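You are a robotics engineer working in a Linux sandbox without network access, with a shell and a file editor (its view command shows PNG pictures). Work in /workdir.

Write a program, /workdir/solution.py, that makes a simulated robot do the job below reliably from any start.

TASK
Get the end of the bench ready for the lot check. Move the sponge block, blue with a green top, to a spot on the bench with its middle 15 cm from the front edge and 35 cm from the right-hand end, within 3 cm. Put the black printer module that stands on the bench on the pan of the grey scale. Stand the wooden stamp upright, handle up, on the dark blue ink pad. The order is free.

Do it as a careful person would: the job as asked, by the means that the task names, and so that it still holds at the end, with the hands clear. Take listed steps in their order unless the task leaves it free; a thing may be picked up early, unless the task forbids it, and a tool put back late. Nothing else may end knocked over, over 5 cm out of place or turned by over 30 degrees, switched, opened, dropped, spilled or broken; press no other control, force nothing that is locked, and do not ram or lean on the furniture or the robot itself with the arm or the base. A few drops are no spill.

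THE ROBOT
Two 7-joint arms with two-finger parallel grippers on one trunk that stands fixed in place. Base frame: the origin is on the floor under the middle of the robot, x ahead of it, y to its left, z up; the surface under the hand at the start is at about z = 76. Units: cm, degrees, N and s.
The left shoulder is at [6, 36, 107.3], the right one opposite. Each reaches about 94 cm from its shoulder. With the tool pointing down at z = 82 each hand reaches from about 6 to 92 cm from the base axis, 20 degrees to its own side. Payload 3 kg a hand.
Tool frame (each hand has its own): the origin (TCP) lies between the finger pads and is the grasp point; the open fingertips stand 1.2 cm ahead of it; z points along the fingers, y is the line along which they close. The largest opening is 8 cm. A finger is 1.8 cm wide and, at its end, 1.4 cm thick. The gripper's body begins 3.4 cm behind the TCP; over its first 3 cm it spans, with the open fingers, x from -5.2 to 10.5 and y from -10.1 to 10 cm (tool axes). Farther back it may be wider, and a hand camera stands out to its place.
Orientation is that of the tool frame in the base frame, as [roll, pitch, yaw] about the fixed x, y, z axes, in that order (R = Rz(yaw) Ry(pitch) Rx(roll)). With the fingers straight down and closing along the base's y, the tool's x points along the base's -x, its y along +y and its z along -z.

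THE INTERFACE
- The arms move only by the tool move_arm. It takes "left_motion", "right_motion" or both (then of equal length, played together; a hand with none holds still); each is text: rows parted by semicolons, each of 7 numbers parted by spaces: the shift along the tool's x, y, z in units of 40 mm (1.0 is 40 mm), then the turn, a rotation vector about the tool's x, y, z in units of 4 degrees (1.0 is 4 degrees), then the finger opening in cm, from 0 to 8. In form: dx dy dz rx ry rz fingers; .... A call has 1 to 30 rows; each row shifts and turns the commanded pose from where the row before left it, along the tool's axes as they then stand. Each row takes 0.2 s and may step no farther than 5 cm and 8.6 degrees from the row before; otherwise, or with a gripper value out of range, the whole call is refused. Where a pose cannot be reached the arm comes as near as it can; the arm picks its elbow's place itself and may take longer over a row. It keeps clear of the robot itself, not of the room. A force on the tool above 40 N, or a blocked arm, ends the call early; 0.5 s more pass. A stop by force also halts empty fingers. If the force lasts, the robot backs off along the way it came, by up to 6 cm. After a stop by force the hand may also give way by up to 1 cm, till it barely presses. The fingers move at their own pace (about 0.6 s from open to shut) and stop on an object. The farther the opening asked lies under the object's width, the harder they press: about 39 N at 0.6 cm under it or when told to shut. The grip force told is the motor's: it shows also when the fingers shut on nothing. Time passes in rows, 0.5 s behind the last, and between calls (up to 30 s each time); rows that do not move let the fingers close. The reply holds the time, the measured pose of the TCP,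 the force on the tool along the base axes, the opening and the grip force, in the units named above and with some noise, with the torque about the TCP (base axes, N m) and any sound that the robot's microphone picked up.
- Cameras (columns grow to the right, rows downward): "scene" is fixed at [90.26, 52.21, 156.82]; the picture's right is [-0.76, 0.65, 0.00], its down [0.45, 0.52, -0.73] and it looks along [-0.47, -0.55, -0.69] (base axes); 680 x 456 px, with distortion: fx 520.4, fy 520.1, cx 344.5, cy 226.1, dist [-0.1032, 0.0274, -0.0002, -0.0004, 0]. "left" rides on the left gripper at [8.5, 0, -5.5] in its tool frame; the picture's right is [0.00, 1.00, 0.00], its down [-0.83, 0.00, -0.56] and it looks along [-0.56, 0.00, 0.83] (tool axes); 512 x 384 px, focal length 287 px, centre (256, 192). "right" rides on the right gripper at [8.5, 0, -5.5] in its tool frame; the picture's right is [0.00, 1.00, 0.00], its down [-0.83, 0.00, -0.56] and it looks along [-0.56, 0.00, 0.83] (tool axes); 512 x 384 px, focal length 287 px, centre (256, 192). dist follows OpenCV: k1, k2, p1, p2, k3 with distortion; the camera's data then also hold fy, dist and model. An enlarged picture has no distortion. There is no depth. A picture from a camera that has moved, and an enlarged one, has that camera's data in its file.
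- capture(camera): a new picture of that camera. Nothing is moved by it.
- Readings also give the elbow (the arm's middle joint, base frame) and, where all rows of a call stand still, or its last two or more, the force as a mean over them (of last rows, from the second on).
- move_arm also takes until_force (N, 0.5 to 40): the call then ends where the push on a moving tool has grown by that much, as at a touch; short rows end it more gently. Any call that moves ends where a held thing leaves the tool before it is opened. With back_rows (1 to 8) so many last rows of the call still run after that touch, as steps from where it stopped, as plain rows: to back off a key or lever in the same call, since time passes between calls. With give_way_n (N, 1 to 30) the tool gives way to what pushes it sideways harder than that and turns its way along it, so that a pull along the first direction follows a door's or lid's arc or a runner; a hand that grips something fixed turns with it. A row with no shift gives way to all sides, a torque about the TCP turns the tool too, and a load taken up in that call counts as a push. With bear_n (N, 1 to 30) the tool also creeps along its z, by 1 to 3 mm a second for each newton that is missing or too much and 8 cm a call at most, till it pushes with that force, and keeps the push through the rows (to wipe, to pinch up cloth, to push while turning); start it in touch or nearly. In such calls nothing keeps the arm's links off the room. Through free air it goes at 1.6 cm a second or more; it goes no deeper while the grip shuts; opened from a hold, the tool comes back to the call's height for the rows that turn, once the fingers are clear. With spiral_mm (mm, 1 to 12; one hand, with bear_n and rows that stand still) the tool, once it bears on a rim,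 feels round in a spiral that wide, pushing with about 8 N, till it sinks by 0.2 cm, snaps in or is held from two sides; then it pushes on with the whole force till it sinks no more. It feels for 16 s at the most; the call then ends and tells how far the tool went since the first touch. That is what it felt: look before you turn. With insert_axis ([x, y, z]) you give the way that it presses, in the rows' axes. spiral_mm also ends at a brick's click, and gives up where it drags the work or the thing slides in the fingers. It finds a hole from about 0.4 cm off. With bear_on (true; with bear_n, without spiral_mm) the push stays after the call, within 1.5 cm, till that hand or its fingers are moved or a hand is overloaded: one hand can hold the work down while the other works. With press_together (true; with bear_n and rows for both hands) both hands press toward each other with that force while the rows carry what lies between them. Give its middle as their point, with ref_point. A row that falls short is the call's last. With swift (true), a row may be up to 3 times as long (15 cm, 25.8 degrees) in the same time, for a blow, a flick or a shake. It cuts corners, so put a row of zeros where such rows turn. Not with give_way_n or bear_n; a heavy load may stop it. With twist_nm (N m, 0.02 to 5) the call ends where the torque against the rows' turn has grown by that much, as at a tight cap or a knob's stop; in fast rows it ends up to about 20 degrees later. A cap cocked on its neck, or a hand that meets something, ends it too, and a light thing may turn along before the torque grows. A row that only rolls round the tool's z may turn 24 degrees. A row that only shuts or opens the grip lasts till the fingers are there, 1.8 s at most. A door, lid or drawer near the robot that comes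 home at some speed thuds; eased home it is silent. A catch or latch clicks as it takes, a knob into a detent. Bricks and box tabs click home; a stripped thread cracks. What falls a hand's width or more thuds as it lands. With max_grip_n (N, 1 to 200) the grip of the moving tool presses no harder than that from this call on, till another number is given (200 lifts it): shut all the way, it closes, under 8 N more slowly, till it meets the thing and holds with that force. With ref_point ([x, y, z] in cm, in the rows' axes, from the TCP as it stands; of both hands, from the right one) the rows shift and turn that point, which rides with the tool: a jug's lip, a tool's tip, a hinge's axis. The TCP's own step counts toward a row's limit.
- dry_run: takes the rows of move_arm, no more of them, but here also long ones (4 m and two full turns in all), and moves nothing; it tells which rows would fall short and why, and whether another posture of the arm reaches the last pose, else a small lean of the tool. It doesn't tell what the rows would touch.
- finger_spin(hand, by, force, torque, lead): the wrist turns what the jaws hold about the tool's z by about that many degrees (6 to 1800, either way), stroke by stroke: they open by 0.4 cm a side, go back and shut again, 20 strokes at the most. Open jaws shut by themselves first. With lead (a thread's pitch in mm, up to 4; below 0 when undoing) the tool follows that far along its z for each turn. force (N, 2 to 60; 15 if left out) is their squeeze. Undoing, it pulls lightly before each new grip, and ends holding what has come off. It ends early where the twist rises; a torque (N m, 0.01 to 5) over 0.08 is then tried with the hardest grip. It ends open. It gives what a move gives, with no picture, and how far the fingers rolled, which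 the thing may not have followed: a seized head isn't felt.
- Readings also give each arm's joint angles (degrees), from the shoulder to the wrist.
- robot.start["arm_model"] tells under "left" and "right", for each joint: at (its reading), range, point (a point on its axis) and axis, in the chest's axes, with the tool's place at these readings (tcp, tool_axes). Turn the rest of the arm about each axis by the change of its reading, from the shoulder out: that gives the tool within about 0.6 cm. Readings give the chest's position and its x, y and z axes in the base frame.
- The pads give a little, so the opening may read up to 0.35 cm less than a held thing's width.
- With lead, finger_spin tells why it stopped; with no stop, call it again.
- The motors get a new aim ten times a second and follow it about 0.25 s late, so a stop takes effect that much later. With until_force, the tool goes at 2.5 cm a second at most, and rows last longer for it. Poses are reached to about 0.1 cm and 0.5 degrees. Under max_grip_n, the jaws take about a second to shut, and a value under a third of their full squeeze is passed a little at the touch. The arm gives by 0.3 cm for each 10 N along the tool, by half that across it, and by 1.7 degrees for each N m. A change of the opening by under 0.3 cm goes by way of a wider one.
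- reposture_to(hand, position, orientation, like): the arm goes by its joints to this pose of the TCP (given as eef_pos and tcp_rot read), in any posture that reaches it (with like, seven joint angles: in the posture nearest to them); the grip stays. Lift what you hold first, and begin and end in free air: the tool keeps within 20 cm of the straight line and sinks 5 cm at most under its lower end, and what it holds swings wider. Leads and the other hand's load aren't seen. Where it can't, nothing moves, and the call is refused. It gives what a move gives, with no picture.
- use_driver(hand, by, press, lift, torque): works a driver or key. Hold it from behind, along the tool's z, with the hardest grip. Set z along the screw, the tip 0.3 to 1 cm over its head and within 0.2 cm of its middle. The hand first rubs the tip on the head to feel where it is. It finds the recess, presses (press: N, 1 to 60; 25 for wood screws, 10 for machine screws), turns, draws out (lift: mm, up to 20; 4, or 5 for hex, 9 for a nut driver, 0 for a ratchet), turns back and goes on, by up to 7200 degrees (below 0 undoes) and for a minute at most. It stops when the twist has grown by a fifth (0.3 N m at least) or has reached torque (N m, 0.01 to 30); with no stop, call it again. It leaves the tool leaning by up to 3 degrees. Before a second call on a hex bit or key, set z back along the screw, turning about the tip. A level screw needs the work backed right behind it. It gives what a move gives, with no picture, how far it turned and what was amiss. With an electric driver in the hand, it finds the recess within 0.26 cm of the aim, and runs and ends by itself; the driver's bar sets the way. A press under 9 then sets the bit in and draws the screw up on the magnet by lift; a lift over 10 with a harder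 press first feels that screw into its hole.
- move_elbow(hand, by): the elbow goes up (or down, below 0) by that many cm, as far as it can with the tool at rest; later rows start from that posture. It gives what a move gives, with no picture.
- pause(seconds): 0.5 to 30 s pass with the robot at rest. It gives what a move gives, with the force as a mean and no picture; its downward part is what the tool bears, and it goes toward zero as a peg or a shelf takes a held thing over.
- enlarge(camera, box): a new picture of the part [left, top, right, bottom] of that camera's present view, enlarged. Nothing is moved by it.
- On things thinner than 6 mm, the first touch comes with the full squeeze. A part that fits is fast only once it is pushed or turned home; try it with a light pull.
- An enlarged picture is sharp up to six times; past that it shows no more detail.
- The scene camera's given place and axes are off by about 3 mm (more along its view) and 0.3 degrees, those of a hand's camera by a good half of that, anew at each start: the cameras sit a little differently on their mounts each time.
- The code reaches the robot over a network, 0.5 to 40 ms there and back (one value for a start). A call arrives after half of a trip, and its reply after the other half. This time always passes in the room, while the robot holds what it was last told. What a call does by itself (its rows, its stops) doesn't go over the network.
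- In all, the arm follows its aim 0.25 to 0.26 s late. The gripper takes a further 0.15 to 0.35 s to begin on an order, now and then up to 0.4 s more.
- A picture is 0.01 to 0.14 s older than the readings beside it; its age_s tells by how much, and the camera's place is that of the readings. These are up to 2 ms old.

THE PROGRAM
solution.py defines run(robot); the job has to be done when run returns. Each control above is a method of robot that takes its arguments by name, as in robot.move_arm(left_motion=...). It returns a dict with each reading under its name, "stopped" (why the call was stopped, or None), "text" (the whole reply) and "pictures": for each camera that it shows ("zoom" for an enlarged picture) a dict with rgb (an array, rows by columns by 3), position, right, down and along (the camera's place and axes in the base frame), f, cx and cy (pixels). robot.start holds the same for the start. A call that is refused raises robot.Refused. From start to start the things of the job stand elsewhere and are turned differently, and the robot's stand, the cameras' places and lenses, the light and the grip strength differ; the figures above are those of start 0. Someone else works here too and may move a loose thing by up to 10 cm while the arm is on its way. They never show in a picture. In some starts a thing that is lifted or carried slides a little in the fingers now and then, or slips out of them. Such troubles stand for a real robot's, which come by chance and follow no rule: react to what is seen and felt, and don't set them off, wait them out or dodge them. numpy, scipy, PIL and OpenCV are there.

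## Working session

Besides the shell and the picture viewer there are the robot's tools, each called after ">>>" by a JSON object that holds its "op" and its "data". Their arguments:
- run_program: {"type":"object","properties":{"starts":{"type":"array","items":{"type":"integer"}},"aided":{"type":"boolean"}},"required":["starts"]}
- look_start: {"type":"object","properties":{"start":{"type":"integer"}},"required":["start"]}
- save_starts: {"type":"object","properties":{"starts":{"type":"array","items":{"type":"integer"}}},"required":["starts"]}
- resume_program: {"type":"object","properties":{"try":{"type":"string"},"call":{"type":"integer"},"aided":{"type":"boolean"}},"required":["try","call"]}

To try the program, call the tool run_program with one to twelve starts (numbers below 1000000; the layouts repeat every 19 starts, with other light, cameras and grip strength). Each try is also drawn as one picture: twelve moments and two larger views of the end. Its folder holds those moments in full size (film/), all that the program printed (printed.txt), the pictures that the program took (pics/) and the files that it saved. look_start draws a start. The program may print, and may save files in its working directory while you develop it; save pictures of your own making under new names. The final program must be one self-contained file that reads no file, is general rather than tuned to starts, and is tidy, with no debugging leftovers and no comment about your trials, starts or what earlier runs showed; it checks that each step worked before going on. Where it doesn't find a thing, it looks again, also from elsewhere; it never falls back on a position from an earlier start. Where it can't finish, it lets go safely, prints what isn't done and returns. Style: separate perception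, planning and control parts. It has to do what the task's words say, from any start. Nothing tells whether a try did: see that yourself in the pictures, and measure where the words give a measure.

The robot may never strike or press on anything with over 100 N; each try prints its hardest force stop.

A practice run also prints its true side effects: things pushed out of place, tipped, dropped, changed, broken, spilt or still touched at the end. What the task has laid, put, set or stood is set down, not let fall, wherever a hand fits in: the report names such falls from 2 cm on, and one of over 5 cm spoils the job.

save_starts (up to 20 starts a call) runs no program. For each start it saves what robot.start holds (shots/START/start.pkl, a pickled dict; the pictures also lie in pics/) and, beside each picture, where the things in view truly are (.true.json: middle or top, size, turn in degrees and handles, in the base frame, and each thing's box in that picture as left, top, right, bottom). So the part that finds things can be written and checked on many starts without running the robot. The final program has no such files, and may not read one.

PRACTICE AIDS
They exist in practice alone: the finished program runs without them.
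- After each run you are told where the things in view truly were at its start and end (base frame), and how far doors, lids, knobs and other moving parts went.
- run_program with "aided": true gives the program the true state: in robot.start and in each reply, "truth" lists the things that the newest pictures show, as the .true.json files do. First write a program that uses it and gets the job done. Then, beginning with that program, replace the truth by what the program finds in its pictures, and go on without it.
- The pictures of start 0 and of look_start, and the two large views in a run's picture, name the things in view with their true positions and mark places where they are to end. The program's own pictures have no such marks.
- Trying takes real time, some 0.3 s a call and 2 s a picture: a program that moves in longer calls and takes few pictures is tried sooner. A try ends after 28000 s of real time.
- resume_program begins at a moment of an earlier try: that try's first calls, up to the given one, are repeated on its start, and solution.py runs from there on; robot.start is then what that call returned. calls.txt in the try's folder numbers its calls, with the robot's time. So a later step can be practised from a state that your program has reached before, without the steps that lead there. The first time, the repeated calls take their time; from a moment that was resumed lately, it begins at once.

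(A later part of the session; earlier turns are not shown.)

```bash
cd /workdir; cat src/2_*.py
```

```text
# ======================================================================================
# Perception. Each thing's known shape is fitted to the pixels of its colours in all views.
# ======================================================================================

# A pixel's shade is log(red / green), log(blue / green) and log(green / the bench's green),
# with the camera's colour cast taken out. A colour is a range of each of the three.
BENCH_SHADE = (-0.82, 0.13)
SHADE_BLUR = (0.06, 0.04, 0.12)
COLOURS = {
    "teal": ((-1.3, -0.3), (0.0, 0.22), (-9, 9)),
    "green": ((-0.75, -0.15), (-0.6, -0.11), (-1.6, 0.4)),
    "bright green": ((-1.6, -0.15), (-0.9, -0.03), (-0.5, 9)),
    "pale green": ((-0.25, -0.04), (-0.15, -0.01), (0.0, 9)),
    "blue": ((-0.75, -0.1), (0.24, 0.7), (-2.0, 0.3)),
    "violet": ((-0.36, 0.2), (0.23, 0.7), (-1.6, 0.4)),
    "wood": ((0.04, 0.6), (-0.8, -0.12), (-1.8, 0.7)),
    "maroon": ((0.15, 0.8), (-0.25, 0.15), (-2.0, -0.2)),
    "red": ((0.35, 9), (-0.25, 0.3), (-9, 9)),
    "yellow": ((-0.2, 0.4), (-9, -0.4), (-9, 9)),
    "grey": ((-0.21, 0.14), (-0.14, 0.16), (-0.45, 9)),
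    "charcoal": ((-0.48, 0.25), (-0.1, 0.22), (-9, -0.12)),
    "black": ((-0.38, 0.25), (-0.1, 0.3), (-9, -0.45)),
    "deep shade": ((-0.6, 0.25), (-0.1, 0.3), (-9, -1.1)),
}
EDGE_SLOPE = 0.06  # change of log brightness per pixel that counts as an edge
EDGE_WEIGHT = 2.0
FIT_MOVES = np.array([(1, 0, 0), (0, 1, 0), (0.7, 0.7, 0), (0.7, -0.7, 0), (0, 0, 14)])  # x, y, turn
SLOPES = np.array([turn("y", degrees) for degrees in range(0, 45, 3)])  # at which a thing may lean on an edge
EXPECTED_BONUS = 1.08  # a thing is taken to rest as expected unless another attitude scores this much better
WORK_AREA = (2, 2), (74, 110)  # from the bench's front right corner


def box(length, width, bottom, top, x=0.0, y=0.0):
    return box_corners((x - length / 2, y - width / 2, bottom), (x + length / 2, y + width / 2, top))


def turned(*rings):
    """Points on a round or oval body, from its rings: (height, radius) or (height, two radii)."""
    angles = np.linspace(0, 2 * np.pi, 12, endpoint=False)
    return np.array([(ring[1] * np.cos(a), ring[-1] * np.sin(a), ring[0]) for ring in rings for a in angles])


@dataclass(eq=False)
class Part:
    """Convex pieces of a thing that show certain colours."""
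    colours: tuple
    pieces: list
    weight: float = 1.0
    foreign: float = 0.35  # how much a colour counts against it that is neither its own nor the bench's


@dataclass
class Look:
    """How a thing appears."""
    body: Part
    quality: float                   # of a good fit
    marks: tuple = ()                # small parts that tell its front from its back
    edges: tuple = ()                # pairs of points on the sharp edges of its top
    attitudes: tuple = (np.eye(4),)  # the ways it can rest
    lookalikes: tuple = ()           # things that could be taken for it


BENCH = Part(("teal",), [])
LOOKS = {
    "bin": Look(Part(("red",), [box(17, 12.5, 0, 5.5)]), 0.8),
    "scale": Look(Part(("grey",), [np.vstack([box(22, 14, 0.5, 1.8), box(19, 17, 0.5, 1.8)])]), 0.75,
                  marks=(Part(("pale green",), [box(2.6, 6.0, 1.8, 1.8, x=-8.6)]),)),
    "pad": Look(Part(("violet",), [box(9.8, 6.8, 0, 1.1)], foreign=0.0), 0.45),
    "sponge": Look(Part(("green", "blue"), [box(9, 6, 0, 3.2)]), 0.8, attitudes=(np.eye(4), turn("x", 90))),
    "stamp": Look(Part(("wood", "maroon"),
                       [box(6.0, 3.0, 0.2, 1.9), turned((2.0, 0.85), (4.2, 0.7)),
                        turned((4.0, 0.7), (5.4, 1.4), (6.1, 1.52), (6.9, 1.35), (7.4, 0.9), (7.75, 0.3))]), 0.4,
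                  attitudes=(np.eye(4), turn("x", 90), turn("y", 108)), lookalikes=("bin",)),
    "module": Look(Part(("black", "deep shade", "yellow"), [MODULE_HULL]), 0.25,
                   marks=(Part(("bright green",), [box(4.0, 0.5, 3.15, 3.15, y=2.3)], weight=3.0),),
                   edges=(*(((x, -2.4, 3.15), (x, 2.3, 3.15)) for x in (-3.25, 3.25)),
                          *(((x, 1.1, 3.15), (x, 2.4, 3.15)) for x in (-2.9, 2.9)),
                          ((-3.0, -2.75, 2.7), (3.0, -2.75, 2.7)), ((-2.8, 2.0, 3.15), (2.8, 2.0, 3.15))),
                   attitudes=(*(turn("x", roll) for roll in (0, -25, 27, 90, -90)), turn("y", 90), turn("y", -90)),
                   lookalikes=("bin", "stamp")),
    "brush": Look(Part(("charcoal",), [box(10.3, 0.7, 0, 0.9, y=-0.55), box(3.8, 1.1, 0.2, 0.7, x=3.0, y=0.4)]), 0.8,
                  lookalikes=("bin", "module")),
    "bottle": Look(Part(("grey",), [turned((10, 5.2, 2.9), (12, 4.5, 2.6), (14, 3.3, 2.3), (16, 2.2, 1.9)),
                                    turned((16, 2.2, 1.9), (18, 1.4), (20, 1.4)), box(8.8, 2.8, 22.5, 26.5, x=-0.4)]),
                   0.65, lookalikes=("scale",)),
}


def shades_of(rgb):
    red, green, blue = np.moveaxis(np.log(np.asarray(rgb, np.float32) + 8), -1, 0)
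    shades = np.stack([red - green, blue - green, green])
    bench = shades[:, (shades[0] < -0.45) & (np.abs(shades[1] - BENCH_SHADE[1]) < 0.14) & (green > 4)]
    if bench.shape[1] < 2000:
        return shades - np.float32((0, 0, np.median(green)))[:, None, None]
    cast = np.clip(np.percentile(bench[0], 25) - BENCH_SHADE[0], -0.08, 0.1), np.median(bench[1]) - BENCH_SHADE[1]
    return shades - np.float32((*cast, np.median(bench[2])))[:, None, None]


def grain_of(brightness):
    """For each pixel, the course of the edges near it, as the cosine and sine of twice their angle."""
    smooth = cv2.GaussianBlur(brightness, (0, 0), 0.8)
    slope = cv2.Sobel(smooth, -1, 1, 0, scale=1 / 8) + 1j * cv2.Sobel(smooth, -1, 0, 1, scale=1 / 8)
    grain = -slope ** 2 / (np.abs(slope) ** 2 + EDGE_SLOPE ** 2)
    return cv2.GaussianBlur(np.float32(np.dstack([grain.real, grain.imag])), (0, 0), 1.5)


class View:
    """A hand camera's picture, less what the fingers cover."""

    def __init__(self, picture, tool, opening):
        self.origin = np.array(picture["position"], float)
        self.axes = np.array([picture["right"], picture["down"], picture["along"]], float)
        self.focal, self.centre = picture["f"], np.array([picture["cx"], picture["cy"]])
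        self.shades = shades_of(picture["rgb"])
        self.grain = grain_of(self.shades[2])
        self.cache = {}
        fingers = [np.vstack([box(2.0, 1.6, -0.6, 1.25, y=side * (opening / 2 + 0.75)),
                              box(2.6, 3.2, -3.4, -3.4, y=side * (opening / 2 + 1.7))]) for side in (-1, 1)]
        self.clear = np.ones(self.shades.shape[1:], np.float32)
        self.clear = self.without([transform(tool, finger) for finger in fingers]).clear

    def project(self, points):
        """Pixels of points; those behind the camera land far outside the picture."""
        seen = (points - self.origin) @ self.axes.T
        return self.centre + self.focal * seen[..., :2] / np.maximum(seen[..., 2:], 0.5)

    def silhouette(self, pieces, margin=0):
        """The window of the picture that convex pieces cover, and their mask in it."""
        outlines = [self.project(piece) for piece in pieces]
        every, limit = np.concatenate(outlines), self.clear.shape[::-1]
        low = np.clip(every.min(axis=0) - margin, 0, limit).astype(int)
        high = np.clip(every.max(axis=0) + margin + 2, 0, limit).astype(int)
        mask = np.zeros((high - low)[::-1], np.uint8)
        for pixels in outlines if mask.size else ():
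            cv2.fillConvexPoly(mask, cv2.convexHull(((pixels - low) * 16).astype(np.int32)), 1, shift=4)
        return (slice(low[1], high[1]), slice(low[0], high[0])), mask

    def without(self, pieces):
        """The same view with some convex pieces blanked out."""
        view = copy(self)
        view.clear, view.cache = self.clear.copy(), {}
        for piece in pieces:
            window, mask = self.silhouette([piece])
            view.clear[window] *= 1 - mask
        return view

    def on_bench(self, corner):
        """The same view with the floor, the robot and the bench's control box blanked out."""
        rows, columns = np.indices(self.clear.shape)
        rays = np.dstack([columns - self.centre[0], rows - self.centre[1], np.full(rows.shape, self.focal)]) @ self.axes
        ground = self.origin + rays * (BENCH_Z - self.origin[2]) / np.minimum(rays[..., 2:], -1.0)
        view = self.without([transform(corner, box_corners(CONTROL_BOX.low, CONTROL_BOX.high))])
        view.clear *= (transform(np.linalg.inv(corner), ground)[..., :2] > 0).all(axis=-1)
        return view

    def likeness(self, colour):
        """0 to 1 for each pixel."""
        inside = [np.minimum(shade - low, high - shade) / blur
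                  for shade, (low, high), blur in zip(self.shades, COLOURS[colour], SHADE_BLUR)]
        return np.clip(0.5 + np.minimum.reduce(inside) / 2, 0, 1)

    def evidence(self, part):
        """For each pixel: 1 in a part's colours, -1 on the bare bench, 0 where blanked out."""
        if part not in self.cache:
            own = np.maximum.reduce([self.likeness(colour) for colour in part.colours])
            against = part.foreign + (1 - part.foreign) * self.likeness("teal")
            self.cache[part] = (own - (1 - own) * against) * self.clear
        return self.cache[part]

    def sample(self, image, points):
        pixels = self.project(points).astype(np.float32)
        return cv2.remap(image, pixels[..., 0], pixels[..., 1], cv2.INTER_LINEAR)

    def edge_match(self, edges):
        """How well the picture's edges run along some lines, counted as strips of pixels 1 cm wide."""
        points = np.linspace(edges[:, 0], edges[:, 1], 12, axis=1)
        grain = (self.sample(self.grain, points) * self.sample(self.clear, points)[..., None]).mean(axis=1) @ (1, 1j)
        course = (self.project(edges[:, 1]) - self.project(edges[:, 0])) @ (1, 1j)
        width = self.focal / np.linalg.norm(edges[0, 0] - self.origin)
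        return width * (grain * np.abs(course) * np.exp(-2j * np.angle(course))).real.sum()


def grid_of(low, high, spacing):
    x, y = np.meshgrid(*(np.arange(a, b, spacing) for a, b in zip(low, high)), indexing="ij")
    return np.dstack([x, y, np.zeros_like(x)])


def overhead(views, part, points):
    """The evidence for a part at a grid of points, as a mean over the views that show them."""
    total = sum(view.sample(view.evidence(part), points) for view in views)
    return total / np.maximum(sum(view.sample(view.clear, points) for view in views), 1)


def climb(score, place, moves, step, last):
    """Raise a score by the given moves, in ever smaller steps; returns the score and the place."""
    best = score(place)
    while step >= last:
        before = best
        for move in (*moves, *-moves):
            value = score(place + step * move)
            if value > best:
                best, place = value, place + step * move
        step *= 1.0 if best > before else 0.5
    return best, place


def find_corner(views):
    """The bench's front right corner, or None. It is first taken as the tip of the quarter plane
    that holds the most bench, then fitted to the two edges."""
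    grid = grid_of((4, -70), (62, 12), 0.5)
    held = overhead(views, BENCH, grid + (0, 0, BENCH_Z))[::-1, ::-1].cumsum(axis=0).cumsum(axis=1)[::-1, ::-1]
    tip = grid[np.unravel_index(held.argmax(), held.shape)]
    bands = (grid_of((0.1, 2), (2.5, 70), 0.2), (-1, 1, 1)), (grid_of((2, 0.1), (35, 2.5), 0.2), (1, -1, 1))

    def frame(place):
        return shift(*place[:2], BENCH_Z) @ turn("z", place[2])

    def contrasts(place):
        return [overhead(views, BENCH, transform(frame(place), band)).mean()
                - overhead(views, BENCH, transform(frame(place), band * mirror)).mean() for band, mirror in bands]

    _, place = climb(lambda place: sum(contrasts(place)), tip, np.eye(3), 1.0, 0.03)
    return frame(place) if min(contrasts(place)) > 0.6 else None


class Finder:
    """Fits one thing to some views. A place is (x, y) of the thing's middle and its turn."""

    def __init__(self, views, scene, name, expected=np.eye(4)):
        self.scene, self.name, self.look = scene, name, LOOKS[name]
        self.attitudes = sorted(self.look.attitudes, key=lambda attitude: -attitude[2, :3] @ expected[2, :3])
        blanks = [solid_around(other, scene.things[other], 1.5) for other in self.look.lookalikes
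                  if other in scene.things]
        self.views = [view.without(blanks) for view in views]
        self.middle = middle_of(name, np.eye(4))
        self.points = np.vstack([*self.look.body.pieces, (0, 0, 0)])

    def pose_at(self, place, attitude):
        """The pose of the thing at a place: on the bench, on the scale or the pad, or leaning on an edge of these."""
        cos, sin = np.cos(np.radians(place[2])), np.sin(np.radians(place[2]))
        pose = np.array([(cos, -sin, 0, 0), (sin, cos, 0, 0), (0, 0, 1, 0), (0, 0, 0, 1)]) @ attitude
        ways = self.scene.ways_from_supports(place) if self.name in SUPPORT else ()
        support, way = min(ways, key=lambda item: item[1] @ item[1], default=(None, None))
        if support is None or way @ way > 25:
            return self.settled(pose, place, BENCH_Z)
        block = SOLIDS[support][0]
        if not way.any():
            return self.settled(pose, place, BENCH_Z + block.high[2])
        towards = turn("z", bearing(way))
        poses = self.settled(towards @ SLOPES @ towards.T @ pose, place, BENCH_Z)
        depths = block.depth(transform(np.linalg.inv(self.scene.things[support]) @ poses, self.points))
        return poses[(depths.min(axis=1) > -0.4).argmax()]

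    def settled(self, poses, place, ground):
        """Poses shifted so that the thing's middle is over a place and its lowest point on the ground."""
        poses[..., :2, 3] = place[:2] - poses[..., :2, :3] @ self.middle
        poses[..., 2, 3] = ground - (poses[..., 2, :3] @ self.points.T).min(axis=-1)
        return poses

    def score(self, pose, with_edges=False):
        total = 0.0
        for part in (self.look.body, *self.look.marks):
            pieces = [transform(pose, piece) for piece in part.pieces]
            for view in self.views:
                window, mask = view.silhouette(pieces)
                total += part.weight * (view.evidence(part)[window] * mask).sum()
        if with_edges and self.look.edges:
            total += EDGE_WEIGHT * sum(view.edge_match(transform(pose, self.look.edges)) for view in self.views)
        return total

    def quality(self, pose):
        """About 1 if the thing's colours fill its outline and end there; 0 if it is hardly in view."""
        pieces = [transform(pose, piece) for piece in self.look.body.pieces]
        total = area = shown = 0.0
        for view in self.views:
            whole = cv2.contourArea(cv2.convexHull(view.project(np.vstack(pieces)).astype(np.float32)))
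            rim = int(np.clip(np.sqrt(whole) / 8, 2, 20))
            window, mask = view.silhouette(pieces, margin=rim)
            if mask.any():
                around = cv2.dilate(mask, np.ones((2 * rim + 1, 2 * rim + 1), np.uint8)) - mask
                evidence, visible = view.evidence(self.look.body)[window], (view.clear[window] * mask).sum()
                total += (evidence * mask).sum() - (np.maximum(evidence, 0) * around).sum()
                area += visible
                shown += visible / max(whole, 1.0)
        return total / max(area, 1.0) / self.look.quality * min(shown / 0.4, 1.0)

    def refine(self, place, attitude, fine=False):
        return climb(lambda place: self.score(self.pose_at(place, attitude), fine), place, FIT_MOVES,
                     *((0.4, 0.04) if fine else (1.0, 0.2)))

    def fit_as(self, spot, attitude):
        """The best score and place near a spot, over all turns."""
        places = [np.array((*spot, yaw)) for yaw in range(0, 360, 30)]
        _, place = self.refine(max(places, key=lambda place: self.score(self.pose_at(place, attitude))), attitude)
        rough = sorted((self.refine(place + (0, 0, yaw), attitude) for yaw in range(0, 360, 90)), key=first_item)
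        return max((self.refine(place, attitude, fine=True) for _, place in rough[-2:]), key=first_item)

    def fit_at(self, spot):
        """The best pose near a spot, over all ways to rest."""
        fits = [(*self.fit_as(spot, attitude), attitude) for attitude in self.attitudes]
        best, place, attitude = max(fits, key=first_item)
        score, as_expected = max(fits[0][:2], self.refine(place, self.attitudes[0], fine=True), key=first_item)
        if score * EXPECTED_BONUS > best:
            place, attitude = as_expected, self.attitudes[0]
        return self.pose_at(place, attitude)

    def spots(self):
        """The spots on the bench where the thing's colours are thickest, the best first."""
        grid = transform(self.scene.corner, grid_of(*WORK_AREA, 1.0))
        heights = [piece[:, 2].mean() for piece in self.look.body.pieces]
        colour = sum(overhead(self.views, self.look.body, grid + (0, 0, height)) for height in heights) / len(heights)
        colour = cv2.GaussianBlur(np.maximum(colour, 0), (0, 0), size_of(self.name)[1] / 3)
        peaks = (colour == cv2.dilate(colour, np.ones((9, 9), np.uint8))) & (colour > 0.05)
        return grid[peaks][np.argsort(-colour[peaks])[:8], :2]

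    def search(self, likely_spots=()):
        """The thing's pose, wherever it is on the bench, or None."""
        best, least = None, 0.6
        for spot in (*likely_spots, *self.spots()):
            pose = self.fit_at(spot)
            quality = self.quality(pose)
            if quality > least:
                best, least = pose, quality
            if least > 0.85:
                break
        return best


def read_scene(views, before):
    """The scene that the views show, and the names of the things that they do not show.
    A thing of the job that has stayed as it was keeps its known pose, which may have been
    measured from nearer. A thing that does not show stays where it was last seen."""
    scene = Scene(find_corner(views) if before.corner is None else before.corner)
    if scene.corner is None:
        return scene, set(LOOKS)
    views, unseen = [view.on_bench(scene.corner) for view in views], set()
    for name in LOOKS:
        new, old = Finder(views, scene, name).search(), before.things.get(name)
        if new is None:
            unseen.add(name)
            pose = old
        elif name in SUPPORT and old is not None and moved(name, old, new) < 1.2 and abs(lean(old) - lean(new)) < 40:
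            pose = old
        else:
            pose = new
        if pose is not None:
            scene.things[name] = pose
    return scene, unseen


def locate(view, scene, name, expected):
    """A thing's pose from one near view, or None."""
    return Finder([view.on_bench(scene.corner)], scene, name, expected).search([middle_of(name, expected)[:2]])


def relocate_support(view, scene, name):
    """The new pose of the scale or the pad, if a view of part of it clearly shows that it has moved."""
    finder, old = Finder([view.on_bench(scene.corner)], scene, name), scene.things[name]
    new = max((finder.fit_at(spot) for spot in (old[:2, 3], *finder.spots()[:2])), key=finder.score)
    if finder.score(new) < max(1500, finder.score(old) / 0.85) or distance(old, new) < 1.0:
        return None
    return new if new[:3, 0] @ old[:3, 0] > 0 else new @ turn("z", 180)
```

```bash
cd /workdir; cat src/3_*.py
```

```text
# ======================================================================================
# Planning
# ======================================================================================

OPENING = {"sponge": 8.0, "module": 8.0, "stamp": 6.0}
HOVER = 10.0         # how far behind the grasp the hand stops to look
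CARRY_HEIGHT = 4.0   # of a carried thing's foot over the bench, where the way is free
MIN_GAP = 0.7        # least distance of the arm from anything
GOOD_GAP = 2.5
FINGER_LEEWAY = 0.5  # the fingertips come down by feel, so they may come that much nearer
TIP_HEIGHT = 0.3     # of the fingertips over the floor, which is as good as GOOD_GAP
LAST_RESORT = 10.0   # the cost of a choice that should be made only for want of another


class Arm:
    """Kinematics of one arm, for many postures at once. It follows a path as the robot does,
    by the least change of its joints."""
    TURN_WEIGHT = 30.0

    def __init__(self, start, hand):
        model = start["arm_model"][hand]
        chest = shift(*start["chest position"])
        chest[:3, :3] = np.array(start["chest axes"]).T
        self.hand = hand
        self.side = 1.0 if hand == "left" else -1.0
        self.zero = np.radians(model["at"])
        self.low, self.high = np.radians(model["range"]).T
        self.points = transform(chest, model["point"])
        self.axes = np.array(model["axis"]) @ chest[:3, :3].T
        self.axes /= np.linalg.norm(self.axes, axis=1, keepdims=True)
        self.cross = np.array([np.cross(np.eye(3), axis) for axis in self.axes])
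        tool = shift(*model["tcp"])
        tool[:3, :3] = np.array(model["tool_axes"]).T
        self.tool = chest @ tool
        self.roll_sign = -np.sign(self.axes[6] @ self.tool[:3, 2])

    def forward(self, joints):
        """Tool poses, and a point on each joint's axis with its direction."""
        change = joints - self.zero
        sin, cos = np.sin(change)[..., None, None], np.cos(change)[..., None, None]
        turns = np.eye(3) + sin * self.cross + (1 - cos) * (self.cross @ self.cross)
        rot, offset = np.eye(3)[None], np.zeros((len(joints), 3))
        points, axes = np.empty((2, len(joints), 7, 3))
        for i in range(7):
            points[:, i], axes[:, i] = rot @ self.points[i] + offset, rot @ self.axes[i]
            rot = rot @ turns[:, i]
            offset = points[:, i] - rot @ self.points[i]
        moved = np.tile(np.eye(4), (len(joints), 1, 1))
        moved[:, :3, :3], moved[:, :3, 3] = rot, offset
        return moved @ self.tool, points, axes

    def solve(self, joints, target, rounds):
        """Move the joints towards the target poses; also tell how far they stay short."""
        for step in range(rounds + 1):
            pose, points, axes = self.forward(joints)
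            error = np.hstack([target[:, :3, 3] - pose[:, :3, 3],
                               self.TURN_WEIGHT * rotation_between(pose, target).as_rotvec()])
            miss = np.linalg.norm(error, axis=1)
            if step == rounds or miss.max() < 0.02:
                return joints, miss
            rates = np.concatenate([np.cross(axes, pose[:, None, :3, 3] - points), self.TURN_WEIGHT * axes], axis=2)
            change = (rates @ np.linalg.solve(np.swapaxes(rates, 1, 2) @ rates + np.eye(6), error[..., None]))[..., 0]
            change *= 0.25 / np.maximum(np.abs(change).max(axis=1, keepdims=True), 0.25)
            joints = np.clip(joints + change, self.low + 0.05, self.high - 0.05)

    def line(self, joints, start, end, fractions):
        """Poses along straight lines. The tool turns about the vertical whichever way round
        suits the last joint, so a carried thing stays upright."""
        whole = rotation_between(start, end)
        quat = whole.as_quat()
        twist = 2 * np.arctan2(quat[:, 2], quat[:, 3])
        swing = (Rotation.from_rotvec(np.outer(-twist, (0, 0, 1))) * whole).as_rotvec()
        sweep = np.radians(bearing(end[:, :3, 3] - self.points[0]) - bearing(start[:, :3, 3] - self.points[0]))
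        ideal = sweep + self.roll_sign * ((self.low[6] + self.high[6]) / 2 - joints[:, 6])
        twist = ideal + wrap(twist - ideal, 2 * np.pi)
        for part in fractions:
            pose = start + part * (end - start)
            spin = Rotation.from_rotvec(np.outer(part * twist, (0, 0, 1))) * Rotation.from_rotvec(part * swing)
            pose[:, :3, :3] = spin.as_matrix() @ start[:, :3, :3]
            yield pose

    def reach(self, joints, targets):
        """The postures that straight moves to the targets end in, and which of them get there."""
        joints = np.broadcast_to(joints, (len(targets), 7))
        for pose in self.line(joints, self.forward(joints)[0], targets, np.linspace(0.1, 1, 10)):
            joints, _ = self.solve(joints, pose, 3)
        joints, miss = self.solve(joints, targets, 12)
        return joints, miss < 0.1

    def links(self, joints):
        """Tool poses, and balls (centres, radii) that cover the wrist, forearm and elbow."""
        pose, points, axes = self.forward(joints)
        elbow, wrist, inward = points[:, 3], points[:, 4], -self.side * axes[:, 5]
        back = (elbow - wrist) / np.linalg.norm(elbow - wrist, axis=1, keepdims=True)
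        balls = [(pose[:, :3, 3] - behind * pose[:, :3, 2], 4.7) for behind in (13, 17, 21, 25)]
        balls += [(wrist + along * back + across * inward, radius) for along, across, radius in
                  ((0, 0, 6.0), (0, 7, 6.0), (11, 8, 5.0), (21, 3, 6.5), (30, 0, 6.5), (39, 0, 8.0))]
        return pose, np.stack([centre for centre, _ in balls], axis=1), np.array([radius for _, radius in balls])

    def strain(self, joints):
        """A cost for postures near a joint's end, with a stretched or low elbow."""
        room = np.degrees(np.minimum(joints - self.low, self.high - joints))
        stretched = np.maximum(45 - np.degrees(joints[:, 3]), 0) / 18
        low_elbow = np.maximum(BENCH_Z + 30 - self.forward(joints)[1][:, 3, 2], 0) / 15
        return (np.maximum(1 - room / 20, 0) ** 2).sum(axis=1) * 2 + stretched ** 2 + low_elbow


def gap_to(scene, points, radii=0.0):
    """Least distance of each set of balls from the obstacles; far ones count as 2 GOOD_GAP."""
    gap = np.full(len(points), 2 * GOOD_GAP)
    for pose, block in scene.obstacles():
        middle = point_of(pose, np.add(block.low, block.high) / 2)
        span = np.linalg.norm(np.subtract(block.high, block.low)) / 2 + 2 * GOOD_GAP
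        near = (((points - middle) ** 2).sum(axis=2) < (span + radii) ** 2).any(axis=1)
        if near.any():
            depth = block.depth((points[near] - pose[:3, 3]) @ pose[:3, :3]) - radii
            gap[near] = np.minimum(gap[near], depth.min(axis=1))
    return gap


def arm_gap(arm, joints, opening, scene):
    """Least distance of the arm from the obstacles and the floor; the fingertips may come nearer."""
    pose, centres, radii = arm.links(joints)
    edges = np.vstack([box_edges(block.low, block.high) for block in gripper_blocks(opening)])
    points = np.concatenate([transform(pose, edges), centres], axis=1)
    is_tip = np.r_[edges[:, 2] > -1.5, np.zeros(len(radii), bool)]
    radii = np.r_[np.zeros(len(edges)), radii]
    over_floor = (points[..., 2] - radii - scene.floor) * np.where(is_tip, GOOD_GAP / TIP_HEIGHT, 1.0)
    return np.minimum(gap_to(scene, points, radii - is_tip * FINGER_LEEWAY), over_floor.min(axis=1))


def gap_cost(gap):
    return np.where(gap < MIN_GAP, np.inf, 2 * np.maximum(GOOD_GAP - gap, 0) ** 2)


@dataclass
class Load:
    """A thing in the fingers, with its pose in the tool frame."""
    name: str
    pose: np.ndarray


@dataclass
class Path:
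    poses: list   # one for each row
    joints: np.ndarray  # the posture at its end


class Router:
    """Finds paths for one arm that are in reach and keep clear of the scene."""

    def __init__(self, arm, scene, opening, load=None):
        self.arm, self.opening, self.load = arm, opening, load
        self.scene = scene.without(load.name) if load else scene

    def gaps(self, joints):
        gap = arm_gap(self.arm, joints, self.opening, self.scene)
        if self.load:
            points = transform(self.arm.forward(joints)[0] @ self.load.pose, outline(self.load.name))
            gap = np.minimum.reduce([gap, gap_to(self.scene, points), points[..., 2].min(axis=1) - BENCH_Z])
        return gap

    def along(self, joints, waypoints, step=3.0, margin=2.0):
        """The path through the waypoints, easing in and out of each, or None if it will not do.
        It may come as near to things as its ends are."""
        postures, poses = [joints], []
        start = self.arm.forward(joints[None])[0]
        for end in waypoints:
            end, here = end[None], postures[-1][None]
            probe = np.concatenate([start, *self.arm.line(here, start, end, np.linspace(0.125, 1, 8))])
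            angle = np.degrees(rotation_between(probe[:-1], probe[1:]).magnitude().sum())
            count = int(max(distance(start, end)[0] / step, angle / min(2.5 * step, 7.0))) + 1
            speeds = np.minimum(np.minimum(np.arange(1, count + 3), np.arange(count + 2, 0, -1)), 3)
            for pose in self.arm.line(here, start, end, np.cumsum(speeds) / speeds.sum()):
                posture, miss = self.arm.solve(postures[-1][None], pose, 12)
                if miss[0] > 0.15:
                    return None
                postures.append(posture[0])
                poses.append(pose[0])
            start = end
        gaps = self.gaps(np.array(postures))
        allowed = np.full(len(gaps), margin)
        for index, pose in ((0, poses[0]), (-1, poses[-1])):
            away = distance(np.array([poses[0], *poses]), pose)
            allowed = np.minimum(allowed, min(gaps[index], margin) - 0.25 + 0.1 * np.maximum(away - 4, 0))
        return Path(poses, postures[-1]) if (gaps >= allowed).all() and gaps[-1] >= MIN_GAP else None

    def free_move(self, joints, end):
        """A path for the empty hand: straight, over the top, or by way of the open middle."""
        start = self.arm.forward(joints[None])[0][0]
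        options = [[]]
        for height in (BENCH_Z + 22, BENCH_Z + 36):
            up, over = (shift(z=max(height - pose[2, 3], 0)) @ pose for pose in (start, end))
            options += [[over], [up], [up, over]]
            for part, x in product((0.5, 1.0, 0.0), (58, 46)):
                hub = next(self.arm.line(joints[None], start[None], end[None], [part]))[0]
                hub[:3, 3] = x, min(start[1, 3], end[1, 3], key=abs), height
                options += [[hub], [up, hub, over]]
        return self.first(joints, options, end)

    def carry(self, joints, end):
        """A path for a held thing: as low as the way allows, and round other things rather than over them."""
        start = self.arm.forward(joints[None])[0][0]
        course = end[:3, 3] - start[:3, 3]
        across = np.cross(course, (0, 0, 1)) / max(np.linalg.norm(course), 1e-6)
        ways = [[]]
        for aside, along, part in product((7, -7, 14, -14, 20, -20), (0.5, 0.25, 0.75), (0.5, 0.0, 1.0)):
            via = next(self.arm.line(joints[None], start[None], end[None], [part]))[0]
            via[:3, 3] = start[:3, 3] + along * course + aside * across
            ways.append([via])
        ways = sorted(ways, key=lambda way: self.exposure([start, *way, end]))[:19]
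        lifted = [[shift(z=rise) @ pose for pose in (start, *way, end)] for rise in (2, 4, 7, 12) for way in ways]
        return self.first(joints, ways + lifted, end, step=2.0)

    def exposure(self, waypoints):
        """The length of a way, with more counted where the load passes other things or the bench's edge."""
        corners = np.array([(*pose[:2, 3], BENCH_Z) for pose in waypoints])
        points = np.linspace(corners[:-1], corners[1:], 20, axis=1).reshape(-1, 3)
        room = np.minimum(self.scene.room_at(points), 7.0).reshape(-1, 20)
        return np.linalg.norm(np.diff(corners, axis=0), axis=1) @ (1 + 0.5 * (7.0 - room).mean(axis=1))

    def retreat(self, joints):
        """A path away from a thing: back along the fingers, or else straight up."""
        start = self.arm.forward(joints[None])[0][0]
        return self.along(joints, [backed_off(start)], 1.5) or self.along(joints, [shift(z=HOVER) @ start], 1.5)

    def first(self, joints, options, end, step=3.0):
        paths = (self.along(joints, [*option, end], step) for option in options)
        return next((path for path in paths if path), None)


@dataclass
class Hold:
    """A way to take a thing: a tool pose that may still be tilted about its closing line, with a cost."""
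    tool: np.ndarray
    cost: float
    short: float = 0.0  # how far the tilted tool stops short


def stamp_holds(pose):
    """By the knob, also with the very tips, and by the block if that stands on end."""
    if lean(pose) < 30:
        headings = [(heading, 0.0) for heading in range(0, 360, 10)]
    else:
        headings = [(bearing(pose[:3, 2]) + flip + skew, abs(skew) / 4) for flip in (0, 180) for skew in (0, -25, 25)]
    knob = point_of(pose, (0, 0, KNOB_HEIGHT))
    holds = [Hold(tool_pose(knob, heading), cost + extra, short)
             for heading, cost in headings for short, extra in ((0.0, 0.0), (0.7, LAST_RESORT))]
    if abs(pose[2, 0]) > 0.7:
        block = point_of(pose, (np.sign(pose[2, 0]) * 1.2, 0, 1.0))
        holds += [Hold(tool_pose(block, heading), 4.0) for heading, cost in headings if not cost]
    return holds


def box_holds(name, pose):
    """Square on two sides, also by their tops only; or with level fingers, if the sides slope."""
    size = size_of(name)
    centre = middle_of(name, pose) + (0, 0, max(size[np.abs(pose[2, :3]).argmax()] / 2 - 2.3, 0.3))
    holds = []
    for axis, side in product(np.flatnonzero(size < 7.3), (-1, 1)):
        slope, cost = np.degrees(np.arcsin(np.clip(pose[2, axis], -1, 1))), 4.0 * (size[axis] > 6.5)
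        if abs(slope) < 30:
            level = tool_pose(centre, bearing(pose[:3, axis]) + side * 90)
            square = level @ turn("x", side * slope)
            holds += [Hold(backed_off(square, by), cost + 3 * by ** 2) for by in (0.0, 0.7, 1.3)]
            holds += [Hold(level, cost + abs(slope) / 8)] if abs(slope) > 3 else []
    return holds


def grasps_for(name, pose):
    """Tool poses that take hold of a thing as it lies, and their costs."""
    holds = stamp_holds(pose) if name == "stamp" else box_holds(name, pose)
    tilts = np.arange(-75, 76, 7.5) if name == "stamp" else np.arange(-60, 46, 15)
    tilted = np.array([turn("y", -tilt) for tilt in tilts])
    tools = np.concatenate([backed_off(hold.tool @ tilted, hold.short) for hold in holds])
    tools[:, 2, 3] = np.maximum(tools[:, 2, 3], BENCH_Z + 1.8)
    return tools, np.concatenate([hold.cost + (tilts / 35) ** 2 for hold in holds])


def difference(grasp, others):
    """How unlike grasps are: degrees and centimetres added up."""
    return np.degrees(rotation_between(grasp, others).magnitude()) + distance(grasp, others)


def corrected_grasp(name, grasp, old, new):
    """Of the grasps for a thing in a new pose, the one most like a grasp for its old pose."""
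    grasps = grasps_for(name, new)[0]
    return grasps[difference(shift(*middle_of(name, new) - middle_of(name, old)) @ grasp, grasps).argmin()]


def grip_span(load):
    """How wide a thing is between the pads."""
    return KNOB_WIDTH if load.name == "stamp" else size_of(load.name)[np.abs(load.pose[1, :3]).argmax()]


def raised(tool, load):
    """The tool pose lifted so that what it holds is at carrying height."""
    foot = max(transform(tool @ load.pose, outline(load.name))[:, 2].min(), BENCH_Z)
    return shift(z=max(BENCH_Z + CARRY_HEIGHT - foot, 1.5)) @ tool


def backed_off(tool, by=HOVER):
    return tool @ shift(z=-by)


@dataclass
class Transfer:
    """One hand takes a thing at a tool pose and sets it down at its goal, or else in the pose
    of a stop on the way there."""
    hand: str
    name: str
    grasp: np.ndarray
    stop: np.ndarray = None


def spun(name, pose, degrees):
    """A thing's pose, turned about the vertical through its middle."""
    middle = middle_of(name, pose)
    return shift(*middle) @ turn("z", degrees) @ shift(*-middle) @ pose


def tipped_module(pose, axis, degrees):
    """The pose of the module, tipped from a flat pose onto an edge or onto its rounded belly."""
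    new = pose @ turn(axis, degrees)
    return shift(z=pose[2, 3] - transform(new, MODULE_HULL)[:, 2].min()) @ new


def rests_for(scene, name, stop):
    """The poses in which a thing may be set down, each with a cost. The stamp should lie along its pad.
    A module that did not lie flat may be left to settle, since the wrist cannot always lay it flat."""
    if stop is None:
        yaws = np.arange(0, 360, 15)
        poses = np.array([scene.goal(name) @ turn("z", yaw) for yaw in yaws])
        costs = (name == "stamp") * (wrap(yaws, 180) / 45) ** 2
    else:
        turns = np.array(list(product((0, -20, 20), (0, 180))))
        poses = np.array([spun(name, stop, yaw) @ turn("z", flip) for yaw, flip in turns])
        costs = np.abs(turns[:, 0]) / 10
    if name == "module" and lean(poses[0]) < 1 and lean(scene.things[name]) > 10:
        tips = ("x", -25), ("x", 27), ("y", -15), ("y", 15)
        poses = np.array([*poses, *(tipped_module(pose, *tip) for tip in tips for pose in poses)])
        costs = np.r_[costs, np.tile(costs + LAST_RESORT, len(tips))]
    return poses, costs + gap_cost(gap_to(scene.around(name, poses[0]), transform(poses, outline(name))))


def rank_set_downs(arm, scene, name, postures, grips, stop):
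    """The rests and their costs [grip, rest], for grips given as the thing's pose in the tool frame."""
    rests, rest_costs = rests_for(scene, name, stop)
    tools = (rests[None] @ np.linalg.inv(grips)[:, None]).reshape(-1, 4, 4)
    starts = np.repeat(postures, len(rests), axis=0)
    joints, reached = arm.reach(starts, tools)
    costs = np.full(len(tools), np.inf)
    if reached.any():
        joints, starts = joints[reached], starts[reached]
        gap = arm_gap(arm, joints, OPENING[name], scene.around(name, rests[0]))
        costs[reached] = gap_cost(gap) + arm.strain(joints) + 0.3 * np.abs(joints - starts)[:, 4:].sum(axis=1)
    return rests, costs.reshape(len(grips), len(rests)) + rest_costs


def set_down_works(arm, scene, joints, load, rest):
    """Can the held thing be carried to its rest, lowered there and left?"""
    tool, opening = rest @ np.linalg.inv(load.pose), OPENING[load.name]
    near = Router(arm, scene.around(load.name, rest), opening)
    path = Router(arm, scene, opening, load).carry(joints, raised(tool, load))
    path = path and near.along(path.joints, [tool])
    return path and near.retreat(path.joints)


def transfer_works(arm, scene, joints, name, grasp, rest):
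    """Run the whole transfer through the arm's model."""
    opening, load = OPENING[name], Load(name, np.linalg.inv(grasp) @ scene.things[name])
    near = Router(arm, scene.around(name, scene.things[name]), opening)
    path = Router(arm, scene, opening).free_move(joints, backed_off(grasp))
    path = path and near.along(path.joints, [grasp])
    path = path and near.along(path.joints, [raised(grasp, load)])
    return path and set_down_works(arm, scene, path.joints, load, rest)


def plan_set_down(arm, joints, scene, load, stop):
    """The tool pose that best sets a held thing down at its goal or at a stop, or None."""
    rests, (costs,) = rank_set_downs(arm, scene, load.name, joints[None], load.pose[None], stop)
    for j in np.argsort(costs)[:6]:
        if np.isfinite(costs[j]) and set_down_works(arm, scene, joints, load, rests[j]):
            return rests[j] @ np.linalg.inv(load.pose)
    return None


def free_spots(scene, near):
    """Free spots on the bench that both hands reach, the roomiest and nearest first."""
    spots = np.array([(x, y, BENCH_Z) for x in range(42, 71, 4) for y in range(-20, 21, 4)], float)
    room = np.minimum(scene.room_at(spots), 14.0)
    chosen = []
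    for i in np.argsort(0.1 * np.linalg.norm(spots - near, axis=1) - room):
        if room[i] > 7 and all(np.linalg.norm(spots[i] - spot) > 10 for spot in chosen):
            chosen.append(spots[i])
    return chosen[:3]


def stops_for(scene, name):
    """Poses on free spots in which a thing can wait: upright, or else turned round as it lies."""
    pose = scene.things[name]
    middle = middle_of(name, pose)
    attitudes = [np.eye(4), turn("z", 90)]
    if lean(pose) > 15:
        as_it_lies = shift(-middle[0], -middle[1], -scene.ground(middle)) @ pose
        attitudes += [turn("z", yaw - bearing(pose[:3, 2])) @ as_it_lies for yaw in (90, 270, 135, 225)]
    return [shift(*spot) @ attitude for spot in free_spots(scene.without(name), middle) for attitude in attitudes]


@dataclass
class Planner:
    """Chooses transfers for the arms as they stand, and shuns grasps like those that have failed."""
    arms: dict
    postures: dict
    failed_grasps: list

    def next_transfer(self, scene, names):
        """A transfer of the first of some things that can get to its goal, or None."""
        transfers = (self.transfer(scene, name) or self.detour(scene, name) for name in names)
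        return next(filter(None, transfers), None)

    def detour(self, scene, name):
        """A transfer to a stop from which a thing can go on to its goal, or None."""
        for stop in stops_for(scene, name):
            transfer = self.transfer(scene, name, stop)
            if transfer and self.transfer(Scene(scene.corner, {**scene.things, name: stop}), name):
                return transfer
        return None

    def transfer(self, scene, name, stop=None):
        """The best way for one hand to bring a thing to its goal or to a stop, or None."""
        options = [option for hand in self.arms for option in self.options(hand, scene, name, stop)]
        for _, hand, grasp, rest in sorted(options, key=first_item)[:24]:
            if transfer_works(self.arms[hand], scene, self.postures[hand], name, grasp, rest):
                return Transfer(hand, name, grasp, stop)
        return None

    def options(self, hand, scene, name, stop):
        """Grasps and rests that one hand can reach, as (cost, hand, grasp, rest)."""
        arm, posture, pose = self.arms[hand], self.postures[hand], scene.things[name]
        grasps, costs = grasps_for(name, pose)
        joints, reached = arm.reach(posture, grasps)
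        costs += arm.strain(joints) + 0.1 * np.abs(joints - posture)[:, 4:].sum(axis=1)
        costs += gap_cost(arm_gap(arm, joints, OPENING[name], scene.around(name, pose)))
        for failed in self.failed_grasps:
            costs += LAST_RESORT / 2 * (difference(failed, grasps) < 20)
        best = [i for i in np.argsort(costs) if reached[i] and np.isfinite(costs[i])]
        best = best[:30] + best[30::6]
        if not best:
            return []
        rests, more = rank_set_downs(arm, scene, name, joints[best], np.linalg.inv(grasps[best]) @ pose, stop)
        return [(costs[i] + row[j], hand, grasps[i], rests[j]) for i, row in zip(best, more)
                for j in np.argsort(row)[:2] if np.isfinite(row[j])]
```

```bash
cd /workdir; cat src/4_*.py src/5_*.py
```

```text
# ======================================================================================
# Control
# ======================================================================================

GRIP_FORCE = {"sponge": 7.0, "module": 25.0, "stamp": 25.0}
TOUCH_FORCE = 3.0
ROWS_PER_CALL = 30


class Hand:
    """Drives one arm and its gripper, and keeps their last readings."""

    def __init__(self, robot, name):
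        self.robot, self.name = robot, name
        self.arm = Arm(robot.start, name)
        self.fingers = 8.0
        self.load = None
        self.read(robot.start)
        self.first_joints = self.joints

    def read(self, reply):
        self.pose = shift(*reply[f"{self.name}_eef_pos"]) @ turn("xyz", reply[f"{self.name}_tcp_rot"])
        self.joints = np.radians(reply[f"{self.name}_joint angles"])
        self.width = reply[f"{self.name}_gripper_width"]
        if self.width < 0.5 or "left the tool" in (reply["stopped"] or ""):
            self.load = None

    def move(self, control, **arguments):
        """Call one of the robot's controls; returns why it stopped early, if it did."""
        try:
            reply = control(**arguments)
        except self.robot.Refused as refusal:
            raise Setback(f"the robot refused a call: {refusal}") from refusal
        self.read(reply)
        return reply["stopped"]

    def rows(self, poses):
        rows, before = [], self.pose
        for pose in poses:
            step = np.linalg.inv(before) @ pose
            spin = Rotation.from_matrix(step[:3, :3]).as_rotvec(degrees=True)
            rows.append(" ".join(f"{value:.4f}" for value in (*step[:3, 3] / 4, *spin / 4, self.fingers)))
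            before = pose
        return rows

    def run(self, poses, **options):
        """Go through the poses, one row each, and settle; returns why it stopped early, if it did."""
        rows = self.rows([*poses, poses[-1], poses[-1]])
        for first in range(0, len(rows), ROWS_PER_CALL):
            motion = {f"{self.name}_motion": "; ".join(rows[first:first + ROWS_PER_CALL])}
            stopped = self.move(self.robot.move_arm, **motion, **options)
            if stopped:
                return stopped
        return None

    def follow(self, path, within=0.7, **options):
        """Go along a path; it is a setback if there is none or the hand does not get to its end."""
        if path is None:
            raise Setback(f"there is no clear path for the {self.name} hand")
        stopped = self.run(path.poses, **options)
        if distance(self.pose, path.poses[-1]) > within:
            raise Setback(stopped or f"the {self.name} hand fell short of its aim")

    def shift_height(self, by, step, **options):
        """Go straight up or down, in steps of at most the given length."""
        count = int(abs(by) / step) + 1
        return self.run([shift(z=by * (i + 1) / count) @ self.pose for i in range(count)], **options)

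    def lower_to_touch(self, height, extra):
        """Go down until the load touches, slowly from just over the tool height where it should;
        True if it did."""
        drop = self.pose[2, 3] - height
        if drop > 1.2 and self.shift_height(1.0 - drop, 0.25, until_force=TOUCH_FORCE):
            return True
        return bool(self.shift_height(height - extra - self.pose[2, 3], 0.1, until_force=TOUCH_FORCE))

    def load_height(self):
        """Of the held thing's lowest point over the bench."""
        return transform(self.pose @ self.load.pose, outline(self.load.name))[:, 2].min() - BENCH_Z

    def grip(self, name):
        self.fingers = 0.0
        self.run([self.pose] * 5, max_grip_n=GRIP_FORCE[name])

    def open(self, opening):
        self.fingers, self.load = opening, None
        self.run([self.pose] * 5)

    def has_drifted(self):
        """Has the upper arm rolled far from its posture at the start?"""
        return np.degrees(abs(self.joints[2] - self.first_joints[2])) > 75

    def reposture(self, pose):
        """Go to a pose by the joints, in the posture nearest to that of the start."""
        self.move(self.robot.reposture_to, hand=self.name, position=pose[:3, 3].tolist(),
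                  orientation=Rotation.from_matrix(pose[:3, :3]).as_euler("xyz", degrees=True).tolist(),
                  like=np.degrees(self.first_joints).tolist())

    def look(self):
        return View(self.robot.capture(camera=self.name)["pictures"][self.name], self.pose, self.width)


# ======================================================================================
# The job
# ======================================================================================

STEPS = {"module": "the printer module does not stand on the pan of the scale",
         "sponge": "the sponge is not at its spot",
         "stamp": "the stamp does not stand on the ink pad"}
TOLERANCE = {"module": 3.0, "sponge": 1.8, "stamp": 1.5}
SQUEEZE = {"module": 0.9, "sponge": 3.5, "stamp": 0.4}  # how far the opening may lie under a held thing's size
TRIES_PER_THING = 8
FRUITLESS_ROUNDS = 3
SAFE_Z = 115.0

# Poses of the left hand as (position, heading, tilt); those of the right hand are their mirror images.
VIEWPOINTS = [((56, 22, 118), 0, 0), ((44, 22, 122), 0, -30)]
MORE_VIEWPOINTS = [((56, 0, 116), 15, -8), ((42, 44, 120), -15, -25)]
PARKING = (30, 56, SAFE_Z), 30, 0


def pose_for(hand, position, heading, tilt):
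    side = hand.arm.side
    return tool_pose(np.multiply(position, (1, side, 1)), side * heading, tilt)


class Errand:
    """Carries out one transfer, and checks each stage of it."""

    def __init__(self, hand, scene, transfer):
        self.hand, self.scene = hand, scene
        self.name, self.grasp, self.stop = transfer.name, transfer.grasp, transfer.stop
        self.opening = OPENING[self.name]
        self.rest = scene.things[self.name]  # where the thing rests or last rested

    def router(self):
        return Router(self.hand.arm, self.scene, self.opening, self.hand.load)

    def close_router(self):
        """For moves in which the fingers are at the thing."""
        return Router(self.hand.arm, self.scene.around(self.name, self.rest), self.opening)

    def run(self):
        self.approach()
        try:
            self.take()
            self.set_down(self.bring())
        finally:
            self.let_go()

    def sight(self):
        """Find the thing from where the hand is, and note it in the scene."""
        self.scene.things.pop(self.name, None)
        pose = locate(self.hand.look(), self.scene, self.name, self.rest)
        if pose is not None:
            self.scene.things[self.name] = pose
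        return pose

    def aim(self):
        """Correct the grasp by a look from near."""
        pose = self.sight()
        if pose is None:
            raise Setback("it is not in view")
        grasp = corrected_grasp(self.name, self.grasp, self.rest, pose)
        twist = np.degrees(rotation_between(grasp, self.grasp).magnitude())
        if distance(grasp, self.grasp) > 1.5 or twist > 20 or abs(lean(pose) - lean(self.rest)) > 20:
            raise Setback("it does not lie as it was seen")
        self.grasp, self.rest = grasp, pose

    def approach(self):
        hand = self.hand
        hand.fingers = self.opening
        hand.follow(self.router().free_move(hand.joints, backed_off(self.grasp)))
        self.aim()
        hand.follow(self.close_router().along(hand.joints, [backed_off(self.grasp, HOVER / 2)], step=1.5))
        self.aim()

    def take(self):
        hand = self.hand
        path = self.close_router().along(hand.joints, [backed_off(self.grasp, 4), self.grasp], step=1.0)
        hand.follow(path, within=1.0, until_force=TOUCH_FORCE + 1)
        hand.grip(self.name)
        load = Load(self.name, np.linalg.inv(hand.pose) @ self.rest)
        if not -SQUEEZE[self.name] < hand.width - grip_span(load) < 0.5:
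            raise Setback("the fingers did not close on it")
        hand.load, self.grasp, width = load, hand.pose, hand.width
        hand.follow(self.close_router().along(hand.joints, [raised(hand.pose, load)], step=1.0))
        self.check_hold()
        if self.name == "stamp" and hand.width < width - 0.15:
            raise Setback("it slides in the fingers")

    def check_hold(self):
        if self.hand.load is None:
            raise Setback("it slipped out of the fingers")

    def bring(self):
        """Carry the thing over its place; returns the tool pose at which it will rest."""
        hand = self.hand
        for _ in range(3):
            tool = plan_set_down(hand.arm, hand.joints, self.scene, hand.load, self.stop)
            if tool is None:
                raise Setback("there is no clear way to set it down")
            hand.follow(self.router().carry(hand.joints, raised(tool, hand.load)))
            self.check_hold()
            if self.stop is not None or not self.support_has_moved():
                return tool
        raise Setback(f"the {SUPPORT[self.name]} is not where it was seen")

    def support_has_moved(self):
        """Look past the held thing at what it is to rest on, and correct the scene if need be."""
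        support, hand = SUPPORT[self.name], self.hand
        if support is None:
            return False
        view = hand.look()
        if self.name == "module":
            view = view.without([solid_around(self.name, hand.pose @ hand.load.pose, 0.3)])
        pose = relocate_support(view, self.scene, support)
        if pose is not None:
            self.scene.things[support] = pose
        return pose is not None

    def set_down(self, tool):
        hand, rest = self.hand, tool @ self.hand.load.pose
        if not hand.lower_to_touch(tool[2, 3], extra=0.8) or hand.pose[2, 3] > tool[2, 3] + 2.5:
            raise Setback("it did not touch down at the expected height")
        hand.load, self.rest = None, rest

    def put_back(self):
        """Set a thing that is still held down where it was taken, or else below the hand."""
        hand, load = self.hand, self.hand.load
        with suppress(Setback):
            if hand.load_height() < CARRY_HEIGHT - 1:
                hand.shift_height(CARRY_HEIGHT - hand.load_height(), 1.0)
            self.check_hold()
            hand.follow(self.router().carry(hand.joints, raised(self.grasp, load)))
        if hand.load:
            ground = self.scene.ground(hand.pose[:3, 3]) - BENCH_Z
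            hand.lower_to_touch(hand.pose[2, 3] - hand.load_height() + ground, extra=2.5)

    def let_go(self):
        """Open the fingers, draw back, and see how the thing has come to rest."""
        hand = self.hand
        if hand.load:
            self.put_back()
        hand.open(self.opening)
        path = self.close_router().retreat(hand.joints)
        if path:
            hand.follow(path)
        else:
            hand.shift_height(HOVER, 1.0, until_force=3 * TOUCH_FORCE)
        self.sight()


class Job:
    """Surveys the bench and runs errands until all is done or nothing more can be done."""

    def __init__(self, robot):
        self.hands = [Hand(robot, name) for name in HANDS]  # the one that worked last comes first
        self.scene = Scene()
        self.tries = dict.fromkeys(STEPS, 0)
        self.failed_grasps = []

    def rise(self, hand):
        if hand.pose[2, 3] < SAFE_Z - 1:
            hand.shift_height(SAFE_Z - hand.pose[2, 3], 3.0, until_force=3 * TOUCH_FORCE)

    def go(self, hand, place):
        """Move an empty hand; if no path is found, start afresh from the parking place."""
        hand.fingers = 8.0
        router, pose = Router(hand.arm, self.scene, hand.fingers), pose_for(hand, *place)
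        path = router.free_move(hand.joints, pose)
        if path is None:
            self.rise(hand)
            hand.reposture(pose_for(hand, *PARKING))
            path = router.free_move(hand.joints, pose)
        hand.follow(path)

    def park(self, hand):
        self.go(hand, PARKING)
        if hand.has_drifted():
            with suppress(Setback):
                hand.reposture(hand.pose)

    def look_from(self, viewpoints):
        views = []
        for hand in self.hands:
            for viewpoint in viewpoints:
                with suppress(Setback):
                    self.go(hand, viewpoint)
                    views.append(hand.look())
            self.park(hand)
        return views

    def survey(self):
        """Read the scene afresh, from more places if something does not show."""
        views = self.look_from(VIEWPOINTS)
        scene, unseen = read_scene(views, self.scene)
        if unseen - {"bin", "brush"}:
            scene, _ = read_scene(views + self.look_from(MORE_VIEWPOINTS), self.scene)
        self.scene = scene

    def is_known(self, name):
        return all(thing in self.scene.things for thing in (name, SUPPORT[name]) if thing)

    def is_done(self, name):
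        if not self.is_known(name):
            return False
        pose = self.scene.things[name]
        miss = (pose - self.scene.goal(name))[:3, 3]
        return lean(pose) < 10 and np.linalg.norm(miss[:2]) < TOLERANCE[name] and abs(miss[2]) < 0.5

    def undone(self):
        return [name for name in STEPS if not self.is_done(name)]

    def next_transfer(self):
        names = [name for name in self.undone() if self.is_known(name) and self.tries[name] < TRIES_PER_THING]
        names.sort(key=lambda name: self.tries[name] >= TRIES_PER_THING / 2)
        planner = Planner({hand.name: hand.arm for hand in self.hands},
                          {hand.name: hand.joints for hand in self.hands}, self.failed_grasps)
        return planner.next_transfer(self.scene, names)

    def attempt(self, transfer):
        self.tries[transfer.name] += 1
        self.hands.sort(key=lambda hand: hand.name != transfer.hand)
        try:
            Errand(self.hands[0], self.scene, transfer).run()
        except Setback as setback:
            self.failed_grasps.append(transfer.grasp)
            print(f"The {transfer.name} needs another look: {setback}")

    def run(self):
        for hand in self.hands:
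            self.rise(hand)
        self.park(self.hands[-1])
        fruitless = 0
        while fruitless < FRUITLESS_ROUNDS:
            self.survey()
            if not self.undone():
                return
            transfer = self.next_transfer()
            if transfer:
                self.attempt(transfer)
            else:
                fruitless += 1


def run(robot):
    job = Job(robot)
    try:
        job.run()
    except Setback as setback:
        print(f"Giving up: {setback}")
    print("\n".join(f"Not done: {STEPS[name]}" for name in job.undone()) or "The bench is ready for the lot check.")
```

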